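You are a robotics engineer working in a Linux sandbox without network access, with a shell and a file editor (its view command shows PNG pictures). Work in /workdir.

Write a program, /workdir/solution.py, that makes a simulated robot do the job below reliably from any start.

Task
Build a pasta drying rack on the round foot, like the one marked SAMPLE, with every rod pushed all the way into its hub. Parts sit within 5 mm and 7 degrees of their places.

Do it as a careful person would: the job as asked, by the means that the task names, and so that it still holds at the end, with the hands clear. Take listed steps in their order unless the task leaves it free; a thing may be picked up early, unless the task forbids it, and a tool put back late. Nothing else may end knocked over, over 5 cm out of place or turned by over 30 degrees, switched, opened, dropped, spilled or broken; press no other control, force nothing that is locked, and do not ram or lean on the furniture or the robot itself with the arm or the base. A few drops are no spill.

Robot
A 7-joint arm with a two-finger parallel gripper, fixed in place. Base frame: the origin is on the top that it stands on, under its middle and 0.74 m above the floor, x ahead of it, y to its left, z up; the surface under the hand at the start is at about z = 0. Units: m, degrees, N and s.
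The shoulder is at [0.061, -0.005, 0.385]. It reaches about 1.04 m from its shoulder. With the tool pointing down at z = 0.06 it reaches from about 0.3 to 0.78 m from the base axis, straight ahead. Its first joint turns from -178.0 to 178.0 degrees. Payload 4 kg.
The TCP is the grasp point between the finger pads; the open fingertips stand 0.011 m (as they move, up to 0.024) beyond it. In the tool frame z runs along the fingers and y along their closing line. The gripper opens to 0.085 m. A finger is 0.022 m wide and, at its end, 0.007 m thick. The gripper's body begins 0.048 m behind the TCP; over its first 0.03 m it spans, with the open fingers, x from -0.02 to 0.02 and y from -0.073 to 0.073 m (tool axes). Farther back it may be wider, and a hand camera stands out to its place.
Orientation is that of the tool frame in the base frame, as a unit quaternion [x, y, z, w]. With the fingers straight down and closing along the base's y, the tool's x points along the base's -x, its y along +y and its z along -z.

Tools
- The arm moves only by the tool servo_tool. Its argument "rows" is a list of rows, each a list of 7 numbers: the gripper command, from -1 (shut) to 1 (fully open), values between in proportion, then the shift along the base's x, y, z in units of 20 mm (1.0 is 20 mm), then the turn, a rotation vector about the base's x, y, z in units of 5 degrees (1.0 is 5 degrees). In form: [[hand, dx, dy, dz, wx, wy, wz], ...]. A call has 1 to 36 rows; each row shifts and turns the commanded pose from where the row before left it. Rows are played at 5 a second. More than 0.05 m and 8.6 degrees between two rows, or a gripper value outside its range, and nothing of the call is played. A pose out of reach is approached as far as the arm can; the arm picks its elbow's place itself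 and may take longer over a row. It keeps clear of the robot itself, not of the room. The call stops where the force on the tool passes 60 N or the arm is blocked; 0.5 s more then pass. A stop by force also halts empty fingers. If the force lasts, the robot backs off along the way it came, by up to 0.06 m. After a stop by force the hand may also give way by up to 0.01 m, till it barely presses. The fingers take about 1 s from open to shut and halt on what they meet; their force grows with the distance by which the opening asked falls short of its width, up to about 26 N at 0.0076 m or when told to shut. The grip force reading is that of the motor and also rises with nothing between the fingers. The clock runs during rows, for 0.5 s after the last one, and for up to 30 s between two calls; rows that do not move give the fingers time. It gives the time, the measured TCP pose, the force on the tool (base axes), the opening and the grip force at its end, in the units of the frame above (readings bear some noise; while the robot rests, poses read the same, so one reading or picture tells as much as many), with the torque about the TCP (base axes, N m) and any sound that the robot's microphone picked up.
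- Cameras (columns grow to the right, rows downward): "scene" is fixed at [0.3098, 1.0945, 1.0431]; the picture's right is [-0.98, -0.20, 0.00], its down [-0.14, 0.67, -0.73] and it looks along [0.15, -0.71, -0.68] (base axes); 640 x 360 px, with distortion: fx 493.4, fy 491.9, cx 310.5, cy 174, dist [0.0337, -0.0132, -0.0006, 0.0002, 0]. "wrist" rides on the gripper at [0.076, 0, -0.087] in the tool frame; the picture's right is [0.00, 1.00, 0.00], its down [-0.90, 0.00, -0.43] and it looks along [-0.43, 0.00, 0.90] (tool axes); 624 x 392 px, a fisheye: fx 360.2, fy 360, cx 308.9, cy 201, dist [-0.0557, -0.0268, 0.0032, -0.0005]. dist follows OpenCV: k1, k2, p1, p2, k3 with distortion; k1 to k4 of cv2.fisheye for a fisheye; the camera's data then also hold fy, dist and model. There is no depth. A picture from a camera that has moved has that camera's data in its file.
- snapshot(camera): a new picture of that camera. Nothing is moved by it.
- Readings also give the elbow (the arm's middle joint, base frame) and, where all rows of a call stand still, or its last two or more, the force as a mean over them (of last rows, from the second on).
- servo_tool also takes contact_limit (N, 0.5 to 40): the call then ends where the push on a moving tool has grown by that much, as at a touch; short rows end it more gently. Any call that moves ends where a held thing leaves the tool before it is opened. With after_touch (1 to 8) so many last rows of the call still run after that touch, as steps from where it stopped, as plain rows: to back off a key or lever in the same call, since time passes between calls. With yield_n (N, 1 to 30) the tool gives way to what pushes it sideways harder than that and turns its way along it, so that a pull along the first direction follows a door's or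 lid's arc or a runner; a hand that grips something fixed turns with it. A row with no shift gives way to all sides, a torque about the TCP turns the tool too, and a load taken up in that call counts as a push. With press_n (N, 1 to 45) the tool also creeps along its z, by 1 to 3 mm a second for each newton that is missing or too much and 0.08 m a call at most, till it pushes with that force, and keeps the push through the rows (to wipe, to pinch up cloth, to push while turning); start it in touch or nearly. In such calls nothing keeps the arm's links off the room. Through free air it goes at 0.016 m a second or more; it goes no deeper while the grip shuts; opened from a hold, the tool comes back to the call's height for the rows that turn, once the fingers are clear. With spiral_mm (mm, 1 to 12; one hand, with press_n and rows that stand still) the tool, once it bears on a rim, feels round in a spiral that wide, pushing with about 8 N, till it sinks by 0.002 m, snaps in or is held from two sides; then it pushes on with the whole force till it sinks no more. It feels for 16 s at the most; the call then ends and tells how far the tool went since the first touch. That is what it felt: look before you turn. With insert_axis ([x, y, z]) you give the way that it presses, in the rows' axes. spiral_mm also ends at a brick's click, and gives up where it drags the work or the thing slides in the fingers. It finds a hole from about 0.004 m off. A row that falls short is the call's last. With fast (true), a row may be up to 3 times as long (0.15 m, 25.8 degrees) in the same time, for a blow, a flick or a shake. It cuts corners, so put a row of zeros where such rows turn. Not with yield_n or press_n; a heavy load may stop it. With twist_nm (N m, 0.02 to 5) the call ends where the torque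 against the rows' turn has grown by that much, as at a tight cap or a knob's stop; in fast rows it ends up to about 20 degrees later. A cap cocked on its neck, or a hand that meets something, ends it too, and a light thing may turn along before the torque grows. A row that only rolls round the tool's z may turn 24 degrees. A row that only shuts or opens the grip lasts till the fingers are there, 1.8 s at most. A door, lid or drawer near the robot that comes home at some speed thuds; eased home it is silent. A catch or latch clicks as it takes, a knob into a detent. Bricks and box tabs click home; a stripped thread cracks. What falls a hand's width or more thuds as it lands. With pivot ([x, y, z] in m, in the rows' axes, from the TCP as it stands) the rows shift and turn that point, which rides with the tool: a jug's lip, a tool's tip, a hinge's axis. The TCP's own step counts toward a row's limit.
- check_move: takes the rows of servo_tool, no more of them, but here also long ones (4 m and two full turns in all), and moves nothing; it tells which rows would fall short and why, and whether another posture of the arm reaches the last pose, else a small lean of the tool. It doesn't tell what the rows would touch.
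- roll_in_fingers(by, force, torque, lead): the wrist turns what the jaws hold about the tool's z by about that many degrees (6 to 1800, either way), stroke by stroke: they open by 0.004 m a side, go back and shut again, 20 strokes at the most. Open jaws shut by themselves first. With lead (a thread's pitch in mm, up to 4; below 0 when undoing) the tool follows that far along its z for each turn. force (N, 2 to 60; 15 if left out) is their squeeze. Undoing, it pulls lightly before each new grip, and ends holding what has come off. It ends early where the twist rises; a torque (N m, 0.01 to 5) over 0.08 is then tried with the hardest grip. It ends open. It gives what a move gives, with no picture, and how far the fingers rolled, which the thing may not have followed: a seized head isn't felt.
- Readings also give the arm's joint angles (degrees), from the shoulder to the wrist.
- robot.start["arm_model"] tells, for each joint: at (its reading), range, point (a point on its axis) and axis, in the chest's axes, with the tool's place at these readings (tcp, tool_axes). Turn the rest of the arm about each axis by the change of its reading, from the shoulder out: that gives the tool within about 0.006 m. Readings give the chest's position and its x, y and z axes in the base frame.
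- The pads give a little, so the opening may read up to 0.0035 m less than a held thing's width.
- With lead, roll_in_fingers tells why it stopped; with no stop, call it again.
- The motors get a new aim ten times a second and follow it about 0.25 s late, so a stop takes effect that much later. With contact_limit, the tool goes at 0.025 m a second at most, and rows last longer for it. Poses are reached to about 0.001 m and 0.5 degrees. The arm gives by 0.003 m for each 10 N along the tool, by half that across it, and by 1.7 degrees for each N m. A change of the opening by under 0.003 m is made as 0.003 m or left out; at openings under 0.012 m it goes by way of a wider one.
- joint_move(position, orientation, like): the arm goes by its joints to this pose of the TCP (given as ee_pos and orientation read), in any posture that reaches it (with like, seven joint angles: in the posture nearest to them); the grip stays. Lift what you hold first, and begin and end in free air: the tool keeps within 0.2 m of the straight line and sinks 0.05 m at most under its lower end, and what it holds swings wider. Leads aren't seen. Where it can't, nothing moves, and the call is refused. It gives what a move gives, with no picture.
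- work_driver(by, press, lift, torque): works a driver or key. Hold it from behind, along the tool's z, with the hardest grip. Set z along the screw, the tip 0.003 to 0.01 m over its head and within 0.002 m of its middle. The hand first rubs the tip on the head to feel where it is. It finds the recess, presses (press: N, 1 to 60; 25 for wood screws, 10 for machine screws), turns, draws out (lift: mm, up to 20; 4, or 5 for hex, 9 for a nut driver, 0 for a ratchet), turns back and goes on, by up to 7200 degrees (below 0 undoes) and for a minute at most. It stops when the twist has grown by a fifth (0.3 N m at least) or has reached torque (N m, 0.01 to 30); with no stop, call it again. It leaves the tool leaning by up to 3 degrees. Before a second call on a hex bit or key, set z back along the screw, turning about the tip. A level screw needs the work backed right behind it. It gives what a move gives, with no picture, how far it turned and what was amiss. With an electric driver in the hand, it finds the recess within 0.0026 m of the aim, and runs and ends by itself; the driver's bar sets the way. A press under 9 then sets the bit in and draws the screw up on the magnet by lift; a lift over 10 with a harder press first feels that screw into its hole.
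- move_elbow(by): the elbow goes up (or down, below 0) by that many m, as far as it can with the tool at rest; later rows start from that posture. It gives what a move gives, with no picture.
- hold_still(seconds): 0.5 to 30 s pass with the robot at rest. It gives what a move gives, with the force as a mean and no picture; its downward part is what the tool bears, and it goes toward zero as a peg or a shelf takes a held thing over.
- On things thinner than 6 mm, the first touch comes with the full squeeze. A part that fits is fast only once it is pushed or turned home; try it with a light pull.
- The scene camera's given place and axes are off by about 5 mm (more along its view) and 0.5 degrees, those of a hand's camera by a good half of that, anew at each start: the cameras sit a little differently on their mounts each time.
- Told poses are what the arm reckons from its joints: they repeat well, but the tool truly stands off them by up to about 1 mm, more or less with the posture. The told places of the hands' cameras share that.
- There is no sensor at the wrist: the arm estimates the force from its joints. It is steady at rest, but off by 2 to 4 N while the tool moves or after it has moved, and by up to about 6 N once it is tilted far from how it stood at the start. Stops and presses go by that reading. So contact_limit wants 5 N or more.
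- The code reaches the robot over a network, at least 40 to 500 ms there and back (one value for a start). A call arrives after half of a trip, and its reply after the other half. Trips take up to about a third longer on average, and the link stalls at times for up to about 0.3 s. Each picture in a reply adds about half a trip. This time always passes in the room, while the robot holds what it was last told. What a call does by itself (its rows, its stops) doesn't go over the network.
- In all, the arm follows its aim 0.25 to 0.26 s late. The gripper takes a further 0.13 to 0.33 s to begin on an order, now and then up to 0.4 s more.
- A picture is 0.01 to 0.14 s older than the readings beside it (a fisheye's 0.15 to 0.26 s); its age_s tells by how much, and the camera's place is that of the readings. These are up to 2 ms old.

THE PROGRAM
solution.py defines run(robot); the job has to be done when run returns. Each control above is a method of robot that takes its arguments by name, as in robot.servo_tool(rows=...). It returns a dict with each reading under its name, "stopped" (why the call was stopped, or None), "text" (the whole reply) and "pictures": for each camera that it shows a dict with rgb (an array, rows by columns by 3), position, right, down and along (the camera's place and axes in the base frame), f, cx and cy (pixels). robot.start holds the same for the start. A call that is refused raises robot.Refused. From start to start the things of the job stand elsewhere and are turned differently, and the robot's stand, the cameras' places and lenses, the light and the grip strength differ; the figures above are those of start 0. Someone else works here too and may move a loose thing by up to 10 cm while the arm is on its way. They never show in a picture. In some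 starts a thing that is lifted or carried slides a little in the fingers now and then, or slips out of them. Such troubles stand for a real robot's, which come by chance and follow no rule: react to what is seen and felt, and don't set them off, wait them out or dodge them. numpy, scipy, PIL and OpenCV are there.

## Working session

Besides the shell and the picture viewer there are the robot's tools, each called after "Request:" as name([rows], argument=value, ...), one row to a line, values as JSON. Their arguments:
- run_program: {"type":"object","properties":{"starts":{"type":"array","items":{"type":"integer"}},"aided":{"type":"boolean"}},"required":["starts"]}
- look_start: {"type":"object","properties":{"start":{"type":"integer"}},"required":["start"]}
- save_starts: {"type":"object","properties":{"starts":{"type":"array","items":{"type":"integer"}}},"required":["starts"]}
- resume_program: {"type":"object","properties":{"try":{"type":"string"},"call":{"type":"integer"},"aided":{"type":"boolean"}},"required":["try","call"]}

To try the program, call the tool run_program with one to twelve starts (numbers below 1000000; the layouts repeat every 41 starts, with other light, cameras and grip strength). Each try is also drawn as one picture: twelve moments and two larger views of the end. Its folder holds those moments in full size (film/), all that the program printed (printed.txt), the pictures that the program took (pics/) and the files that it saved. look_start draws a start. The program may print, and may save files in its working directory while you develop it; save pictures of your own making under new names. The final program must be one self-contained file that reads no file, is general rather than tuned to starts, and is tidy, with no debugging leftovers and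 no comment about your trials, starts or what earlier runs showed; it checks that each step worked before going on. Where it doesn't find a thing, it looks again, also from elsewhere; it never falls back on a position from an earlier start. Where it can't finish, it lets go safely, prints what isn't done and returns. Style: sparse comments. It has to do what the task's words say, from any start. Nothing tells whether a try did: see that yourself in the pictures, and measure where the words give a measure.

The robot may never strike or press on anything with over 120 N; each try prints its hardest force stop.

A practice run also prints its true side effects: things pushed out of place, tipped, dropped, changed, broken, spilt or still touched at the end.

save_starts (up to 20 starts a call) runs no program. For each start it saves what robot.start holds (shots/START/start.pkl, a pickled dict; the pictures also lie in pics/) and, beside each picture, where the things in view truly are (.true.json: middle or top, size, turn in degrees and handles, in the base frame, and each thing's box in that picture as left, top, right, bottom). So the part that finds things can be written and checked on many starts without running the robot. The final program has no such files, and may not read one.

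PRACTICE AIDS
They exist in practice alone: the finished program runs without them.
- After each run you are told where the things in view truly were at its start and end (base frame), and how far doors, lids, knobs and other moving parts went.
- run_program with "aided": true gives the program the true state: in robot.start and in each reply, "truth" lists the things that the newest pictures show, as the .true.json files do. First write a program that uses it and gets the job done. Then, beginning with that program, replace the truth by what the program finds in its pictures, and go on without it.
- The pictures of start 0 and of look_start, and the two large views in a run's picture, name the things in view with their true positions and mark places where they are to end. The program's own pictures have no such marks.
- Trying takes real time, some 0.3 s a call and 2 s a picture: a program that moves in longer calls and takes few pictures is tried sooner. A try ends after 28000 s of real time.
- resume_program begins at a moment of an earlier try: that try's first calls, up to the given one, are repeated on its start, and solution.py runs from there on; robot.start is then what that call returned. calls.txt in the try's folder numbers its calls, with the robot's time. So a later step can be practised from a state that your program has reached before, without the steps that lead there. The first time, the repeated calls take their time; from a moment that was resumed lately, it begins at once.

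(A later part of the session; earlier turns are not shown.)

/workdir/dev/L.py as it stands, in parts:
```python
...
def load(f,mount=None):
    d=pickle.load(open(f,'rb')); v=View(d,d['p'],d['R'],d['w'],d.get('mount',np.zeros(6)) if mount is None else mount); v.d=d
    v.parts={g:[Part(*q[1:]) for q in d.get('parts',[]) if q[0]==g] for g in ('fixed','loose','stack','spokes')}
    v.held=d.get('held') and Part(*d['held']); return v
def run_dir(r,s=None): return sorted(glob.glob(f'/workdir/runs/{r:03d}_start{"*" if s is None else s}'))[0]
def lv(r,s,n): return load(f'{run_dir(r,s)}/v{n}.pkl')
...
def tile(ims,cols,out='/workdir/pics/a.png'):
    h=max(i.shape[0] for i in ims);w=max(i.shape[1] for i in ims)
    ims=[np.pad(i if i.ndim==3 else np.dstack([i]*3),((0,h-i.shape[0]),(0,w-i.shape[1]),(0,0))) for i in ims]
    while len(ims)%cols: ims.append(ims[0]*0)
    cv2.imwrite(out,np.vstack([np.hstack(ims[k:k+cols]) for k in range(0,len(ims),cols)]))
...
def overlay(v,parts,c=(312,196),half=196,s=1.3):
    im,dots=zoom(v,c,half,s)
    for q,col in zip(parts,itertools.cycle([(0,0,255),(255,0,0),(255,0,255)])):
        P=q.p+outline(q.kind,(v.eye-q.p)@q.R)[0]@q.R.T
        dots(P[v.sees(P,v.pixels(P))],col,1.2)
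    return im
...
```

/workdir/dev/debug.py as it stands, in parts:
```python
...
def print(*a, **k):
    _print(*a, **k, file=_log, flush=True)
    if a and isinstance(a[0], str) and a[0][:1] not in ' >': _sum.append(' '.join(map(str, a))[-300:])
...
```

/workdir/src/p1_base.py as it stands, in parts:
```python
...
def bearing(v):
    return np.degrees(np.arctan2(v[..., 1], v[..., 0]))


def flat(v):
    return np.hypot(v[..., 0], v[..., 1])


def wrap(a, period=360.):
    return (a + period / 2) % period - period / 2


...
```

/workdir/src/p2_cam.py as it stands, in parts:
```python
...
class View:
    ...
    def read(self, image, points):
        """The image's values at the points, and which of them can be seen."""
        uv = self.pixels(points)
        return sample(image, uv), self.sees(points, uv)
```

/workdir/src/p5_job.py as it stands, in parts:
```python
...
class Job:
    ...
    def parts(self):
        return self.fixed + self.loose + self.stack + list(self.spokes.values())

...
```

Request:
run_program(starts=[3,14,0,34,39,18], aided=true)

```text
start 3: the program ran to its end; ended at 1183 s after 617 calls; force stops 6, the hardest at 92 N; side effects: none; picture: runs/024_start3/film.png
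truly, at the start (base frame, m): round rack foot middle [0.431, -0.029, 0.02], turned 96.0 degrees; rack post middle [0.585, -0.102, 0.083], turned -140.0 degrees; rack hub middle [0.623, 0.016, 0.031], turned 21.0 degrees; drying rod middle [0.592, -0.419, 0.018], turned 106.0 degrees; drying rod middle [0.584, -0.39, 0.018], turned 106.0 degrees; drying rod middle [0.575, -0.359, 0.018], turned 106.0 degrees; drying rod middle [0.566, -0.329, 0.018], turned 106.0 degrees; rack hub middle [0.407, 0.127, 0.031], turned 136.0 degrees; drying rod middle [0.557, -0.298, 0.018], turned 106.0 degrees; drying rod middle [0.548, -0.267, 0.018], turned 106.0 degrees; drying rod middle [0.571, 0.221, 0.018], turned 107.0 degrees; drying rod middle [0.561, 0.252, 0.018], turned 107.0 degrees; rack hub middle [0.329, 0.325, 0.031], turned -17.0 degrees; drying rod middle [0.552, 0.282, 0.018], turned 107.0 degrees; drying rod middle [0.542, 0.313, 0.018], turned 107.0 degrees; drying rod middle [0.532, 0.343, 0.018], turned 107.0 degrees
truly, at the end (base frame, m): round rack foot middle [0.432, -0.029, 0.02], turned 98.0 degrees; rack post middle [0.432, -0.029, 0.107], turned -172.0 degrees; rack hub middle [0.432, -0.029, 0.251], turned 40.0 degrees; drying rod middle [0.428, -0.138, 0.013], turned -90.0 degrees; drying rod middle [0.358, -0.189, 0.006], turned 165.0 degrees; drying rod middle [0.373, 0.037, 0.246], turned 42.0 degrees; drying rod middle [0.501, 0.027, 0.246], turned -51.0 degrees; rack hub middle [0.432, -0.029, 0.205], turned -172.0 degrees; drying rod middle [0.416, 0.058, 0.2], turned 11.0 degrees; drying rod middle [0.521, -0.021, 0.2], turned -85.0 degrees; drying rod middle [0.344, -0.044, 0.2], turned 99.0 degrees; drying rod middle [0.442, -0.119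, 0.199], turned -173.0 degrees; rack hub middle [0.503, -0.233, 0.028], turned -174.0 degrees; drying rod middle [0.366, -0.089, 0.246], turned 133.0 degrees; drying rod middle [0.492, -0.096, 0.245], turned -137.0 degrees; drying rod middle [0.569, -0.316, 0.024], turned -123.0 degrees
Setback: the arm did not get where it should.
Setback: the arm did not get where it should.
Setback: found no free way for the arm.
Setback: the rack was not found again.
Setback: the rack was not found again.
Setback: the rack was not found again.
Setback: the rack was not found again.
Setback: the rack was not found again.
Setback: the rack was not found again.
Giving up: too many setbacks.
Not in place: a rod of hub 3, a rod of hub 3.
END 1182.5 pics 175

start 14: the program ran to its end; ended at 960 s after 575 calls; force stops 0; side effects: none; picture: runs/024_start14/film.png
truly, at the start (base frame, m): round rack foot middle [0.337, -0.105, 0.02], turned 110.0 degrees; rack post middle [0.619, -0.119, 0.083], turned 25.0 degrees; rack hub middle [0.65, -0.032, 0.031], turned 114.0 degrees; drying rod middle [0.494, -0.406, 0.018], turned 71.0 degrees; drying rod middle [0.503, -0.378, 0.018], turned 71.0 degrees; drying rod middle [0.514, -0.347, 0.018], turned 71.0 degrees; drying rod middle [0.524, -0.317, 0.018], turned 71.0 degrees; rack hub middle [0.526, -0.106, 0.031], turned 175.0 degrees; drying rod middle [0.534, -0.287, 0.018], turned 71.0 degrees; drying rod middle [0.545, -0.256, 0.018], turned 71.0 degrees; drying rod middle [0.557, 0.09, 0.018], turned 74.0 degrees; drying rod middle [0.565, 0.121, 0.018], turned 74.0 degrees; rack hub middle [0.406, 0.294, 0.031], turned -142.0 degrees; drying rod middle [0.574, 0.152, 0.018], turned 74.0 degrees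; drying rod middle [0.583, 0.182, 0.018], turned 74.0 degrees; drying rod middle [0.591, 0.213, 0.018], turned 74.0 degrees
truly, at the end (base frame, m): round rack foot middle [0.335, -0.102, 0.02], turned 109.0 degrees; rack post middle [0.335, -0.102, 0.107], turned 20.0 degrees; rack hub middle [0.336, -0.102, 0.251], turned 140.0 degrees; drying rod middle [0.402, -0.16, 0.246], turned -133.0 degrees; drying rod middle [0.268, -0.045, 0.246], turned 51.0 degrees; drying rod middle [0.394, -0.035, 0.246], turned 139.0 degrees; drying rod middle [0.306, -0.019, 0.2], turned 20.0 degrees; rack hub middle [0.336, -0.102, 0.205], turned 110.0 degrees; drying rod middle [0.253, -0.134, 0.2], turned 114.0 degrees; drying rod middle [0.418, -0.071, 0.2], turned -70.0 degrees; drying rod middle [0.366, -0.185, 0.2], turned -161.0 degrees; drying rod middle [0.278, -0.168, 0.246], turned 138.0 degrees; rack hub middle [0.336, -0.101, 0.296], turned 80.0 degrees; drying rod middle [0.352, -0.015, 0.292], turned -11.0 degrees; drying rod middle [0.32, -0.188, 0.292], turned 169.0 degrees; drying rod middle [0.25, -0.084, 0.292], turned 78.0 degrees
Setback: a rod did not go all the way in.
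Setback: a rod did not go all the way in.
The rack is built.
END 960.1 pics 141

start 0: the program ran to its end; ended at 213 s after 109 calls; force stops 0; side effects: none; picture: runs/024_start0/film.png
truly, at the start (base frame, m): round rack foot middle [0.569, 0.084, 0.02], turned 127.0 degrees; rack post middle [0.799, 0.087, 0.083], turned -57.0 degrees; rack hub middle [0.163, 0.368, 0.031], turned -126.0 degrees; drying rod middle [0.807, -0.126, 0.018], turned 127.0 degrees; drying rod middle [0.789, -0.102, 0.018], turned 127.0 degrees; drying rod middle [0.769, -0.076, 0.018], turned 127.0 degrees; drying rod middle [0.75, -0.05, 0.018], turned 127.0 degrees; rack hub middle [0.218, 0.081, 0.031], turned 21.0 degrees; drying rod middle [0.731, -0.025, 0.018], turned 127.0 degrees; drying rod middle [0.712, 0.001, 0.018], turned 127.0 degrees; drying rod middle [0.383, 0.25, 0.018], turned 133.0 degrees; drying rod middle [0.362, 0.274, 0.018], turned 133.0 degrees; rack hub middle [0.402, 0.132, 0.031], turned 47.0 degrees; drying rod middle [0.34, 0.297, 0.018], turned 133.0 degrees; drying rod middle [0.318, 0.32, 0.018], turned 133.0 degrees; drying rod middle [0.296, 0.344, 0.018], turned 133.0 degrees
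truly, at the end (base frame, m): round rack foot middle [0.633, 0.121, 0.02], turned 126.0 degrees; rack post middle [0.799, 0.087, 0.083], turned -57.0 degrees; rack hub middle [0.163, 0.368, 0.031], turned -126.0 degrees; drying rod middle [0.807, -0.126, 0.018], turned 127.0 degrees; drying rod middle [0.789, -0.102, 0.018], turned 127.0 degrees; drying rod middle [0.769, -0.076, 0.018], turned 127.0 degrees; drying rod middle [0.75, -0.05, 0.018], turned 127.0 degrees; rack hub middle [0.218, 0.081, 0.031], turned 21.0 degrees; drying rod middle [0.731, -0.025, 0.018], turned 127.0 degrees; drying rod middle [0.712, 0.001, 0.018], turned 127.0 degrees; drying rod middle [0.383, 0.25, 0.018], turned 133.0 degrees; drying rod middle [0.362, 0.274, 0.018], turned 133.0 degrees; rack hub middle [0.402, 0.132, 0.031], turned 47.0 degrees; drying rod middle [0.34, 0.297, 0.018], turned 133.0 degrees; drying rod middle [0.318, 0.32, 0.018], turned 133.0 degrees; drying rod middle [0.296, 0.344, 0.018], turned 133.0 degrees
Setback: the fingers missed the foot.
Setback: the knob is out of reach.
Setback: the knob is out of reach.
Setback: the knob is out of reach.
Setback: the knob is out of reach.
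Setback: the knob is out of reach.
Setback: the knob is out of reach.
Setback: the knob is out of reach.
Setback: the knob is out of reach.
Giving up: too many setbacks.
Not in place: post, hub, a rod of hub 1, a rod of hub 1, a rod of hub 1, a rod of hub 1, hub, a rod of hub 2, a rod of hub 2, a rod of hub 2, a rod of hub 2, hub, a rod of hub 3, a rod of hub 3, a rod of hub 3, a rod of hub 3, knob.
END 213.4 pics 50

start 34: the program ran to its end; ended at 942 s after 491 calls; force stops 0; side effects: none; picture: runs/024_start34/film.png
truly, at the start (base frame, m): round rack foot middle [0.23, 0.247, 0.02], turned -145.0 degrees; rack post middle [0.584, 0.006, 0.083], turned -178.0 degrees; rack hub middle [0.303, 0.514, 0.031], turned -105.0 degrees; drying rod middle [0.679, 0.129, 0.018], turned 146.0 degrees; drying rod middle [0.654, 0.146, 0.018], turned 146.0 degrees; drying rod middle [0.627, 0.163, 0.018], turned 146.0 degrees; drying rod middle [0.601, 0.181, 0.018], turned 146.0 degrees; rack hub middle [0.398, 0.456, 0.031], turned 54.0 degrees; drying rod middle [0.574, 0.199, 0.018], turned 146.0 degrees; drying rod middle [0.547, 0.216, 0.018], turned 146.0 degrees; drying rod middle [0.165, 0.394, 0.018], turned 144.0 degrees; drying rod middle [0.14, 0.413, 0.018], turned 144.0 degrees; rack hub middle [0.409, 0.317, 0.031], turned 123.0 degrees; drying rod middle [0.114, 0.432, 0.018], turned 144.0 degrees; drying rod middle [0.088, 0.45, 0.018], turned 144.0 degrees; drying rod middle [0.062, 0.469, 0.018], turned 144.0 degrees
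truly, at the end (base frame, m): round rack foot middle [0.23, 0.247, 0.02], turned -146.0 degrees; rack post middle [0.23, 0.247, 0.107], turned -146.0 degrees; rack hub middle [0.231, 0.247, 0.296], turned -87.0 degrees; drying rod middle [0.319, 0.249, 0.292], turned -90.0 degrees; drying rod middle [0.143, 0.243, 0.292], turned 94.0 degrees; drying rod middle [0.236, 0.159, 0.292], turned -176.0 degrees; drying rod middle [0.226, 0.335, 0.292], turned 4.0 degrees; rack hub middle [0.23, 0.247, 0.251], turned 63.0 degrees; drying rod middle [0.308, 0.206, 0.246], turned -117.0 degrees; drying rod middle [0.152, 0.287, 0.246], turned 64.0 degrees; drying rod middle [0.302, 0.299, 0.2], turned -53.0 degrees; drying rod middle [0.156, 0.198, 0.2], turned 124.0 degrees; rack hub middle [0.23, 0.247, 0.205], turned 123.0 degrees; drying rod middle [0.182, 0.321, 0.2], turned 34.0 degrees; drying rod middle [0.279, 0.174, 0.2], turned -146.0 degrees; drying rod middle [0.271, 0.326, 0.246], turned -28.0 degrees
The rack is built.
END 941.1 pics 126

start 39: the program ran to its end; ended at 1055 s after 523 calls; force stops 0; side effects: none; picture: runs/024_start39/film.png
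truly, at the start (base frame, m): round rack foot middle [0.23, 0.168, 0.02], turned 12.0 degrees; rack post middle [0.5, 0.342, 0.083], turned 29.0 degrees; rack hub middle [0.47, 0.107, 0.031], turned 120.0 degrees; drying rod middle [0.755, 0.05, 0.018], turned 143.0 degrees; drying rod middle [0.731, 0.068, 0.018], turned 143.0 degrees; drying rod middle [0.705, 0.087, 0.018], turned 143.0 degrees; drying rod middle [0.68, 0.106, 0.018], turned 143.0 degrees; rack hub middle [0.307, 0.327, 0.031], turned 75.0 degrees; drying rod middle [0.654, 0.125, 0.018], turned 143.0 degrees; drying rod middle [0.628, 0.144, 0.018], turned 143.0 degrees; drying rod middle [0.263, 0.43, 0.018], turned 139.0 degrees; drying rod middle [0.239, 0.451, 0.018], turned 139.0 degrees; rack hub middle [0.381, 0.387, 0.031], turned 107.0 degrees; drying rod middle [0.215, 0.472, 0.018], turned 139.0 degrees; drying rod middle [0.19, 0.493, 0.018], turned 139.0 degrees; drying rod middle [0.166, 0.514, 0.018], turned 139.0 degrees
truly, at the end (base frame, m): round rack foot middle [0.229, 0.169, 0.02], turned 13.0 degrees; rack post middle [0.229, 0.169, 0.107], turned 13.0 degrees; rack hub middle [0.229, 0.168, 0.251], turned 133.0 degrees; drying rod middle [0.757, 0.049, 0.018], turned 144.0 degrees; drying rod middle [0.732, 0.068, 0.018], turned 144.0 degrees; drying rod middle [0.647, -0.122, 0.006], turned 152.0 degrees; drying rod middle [0.68, 0.106, 0.018], turned 143.0 degrees; rack hub middle [0.229, 0.168, 0.205], turned 13.0 degrees; drying rod middle [0.206, -0.002, 0.006], turned -66.0 degrees; drying rod middle [0.629, 0.144, 0.018], turned 143.0 degrees; drying rod middle [0.314, 0.191, 0.2], turned -74.0 degrees; drying rod middle [0.144, 0.146, 0.2], turned 105.0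 degrees; rack hub middle [0.381, 0.387, 0.031], turned 107.0 degrees; drying rod middle [0.207, 0.255, 0.199], turned 15.0 degrees; drying rod middle [0.249, 0.082, 0.2], turned -166.0 degrees; drying rod middle [0.294, 0.228, 0.246], turned -47.0 degrees
Setback: the rod is not seen properly in the fingers.
Setback: the rod is not seen properly in the fingers.
Setback: the rod slipped out of the fingers.
Setback: the rod is not seen properly in the fingers.
Setback: a rod is not where it was.
Setback: a rod did not go into its hole.
Setback: the rod slipped out of the fingers.
Setback: the fingers missed the rod.
Giving up: too many setbacks.
Not in place: a rod of hub 2, a rod of hub 2, a rod of hub 2, hub, a rod of hub 3, a rod of hub 3, a rod of hub 3, a rod of hub 3, knob.
END 1054.5 pics 176

start 18: the program ran to its end; ended at 478 s after 220 calls; force stops 0; side effects: dryer rod0 is still touched; picture: runs/024_start18/film.png
truly, at the start (base frame, m): round rack foot middle [0.327, 0.385, 0.02], turned 42.0 degrees; rack post middle [0.468, 0.208, 0.083], turned 134.0 degrees; rack hub middle [0.059, 0.417, 0.031], turned -108.0 degrees; drying rod middle [0.63, 0.269, 0.018], turned 139.0 degrees; drying rod middle [0.607, 0.289, 0.018], turned 139.0 degrees; drying rod middle [0.583, 0.31, 0.018], turned 139.0 degrees; drying rod middle [0.559, 0.331, 0.018], turned 139.0 degrees; rack hub middle [0.301, 0.195, 0.031], turned -115.0 degrees; drying rod middle [0.535, 0.352, 0.018], turned 139.0 degrees; drying rod middle [0.511, 0.373, 0.018], turned 139.0 degrees; drying rod middle [0.169, 0.597, 0.018], turned 152.0 degrees; drying rod middle [0.141, 0.612, 0.018], turned 152.0 degrees; rack hub middle [0.337, 0.581, 0.031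], turned -177.0 degrees; drying rod middle [0.113, 0.627, 0.018], turned 152.0 degrees; drying rod middle [0.084, 0.642, 0.018], turned 152.0 degrees; drying rod middle [0.056, 0.657, 0.018], turned 152.0 degrees
truly, at the end (base frame, m): round rack foot middle [0.276, 0.329, 0.02], turned 43.0 degrees; rack post middle [0.276, 0.329, 0.107], turned 43.0 degrees; rack hub middle [0.059, 0.417, 0.031], turned -108.0 degrees; drying rod middle [0.183, 0.431, 0.199], turned 39.0 degrees; drying rod middle [0.607, 0.288, 0.018], turned 138.0 degrees; drying rod middle [0.583, 0.309, 0.018], turned 138.0 degrees; drying rod middle [0.56, 0.33, 0.018], turned 138.0 degrees; rack hub middle [0.276, 0.33, 0.205], turned -137.0 degrees; drying rod middle [0.644, 0.021, 0.006], turned 59.0 degrees; drying rod middle [0.335, 0.263, 0.2], turned -138.0 degrees; drying rod middle [0.169, 0.597, 0.018], turned 152.0 degrees; drying rod middle [0.141, 0.612, 0.018], turned 152.0 degrees; rack hub middle [0.337, 0.581, 0.031], turned -177.0 degrees; drying rod middle [0.113, 0.627, 0.018], turned 152.0 degrees; drying rod middle [0.084, 0.642, 0.018], turned 152.0 degrees; drying rod middle [0.056, 0.657, 0.018], turned 152.0 degrees
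Setback: the fingers missed the foot.
Setback: a rod did not go all the way in.
Setback: a rod did not go all the way in.
Setback: the rod slipped out of the fingers.
Setback: a rod did not go all the way in.
        ~~~~~~^^^^^^^^^^^
  File "solution.py", line 140, in sample
    out = cv2.remap(image, maps, None, cv2.INTER_LINEAR, borderMode=cv2.BORDER_REPLICATE)
cv2.error: OpenCV(4.12.0) /io/opencv/modules/imgproc/src/imgwarp.cpp:1703: error: (-215:Assertion failed) !_map1.empty() in function 'remap'


END 477.5 pics 78
```

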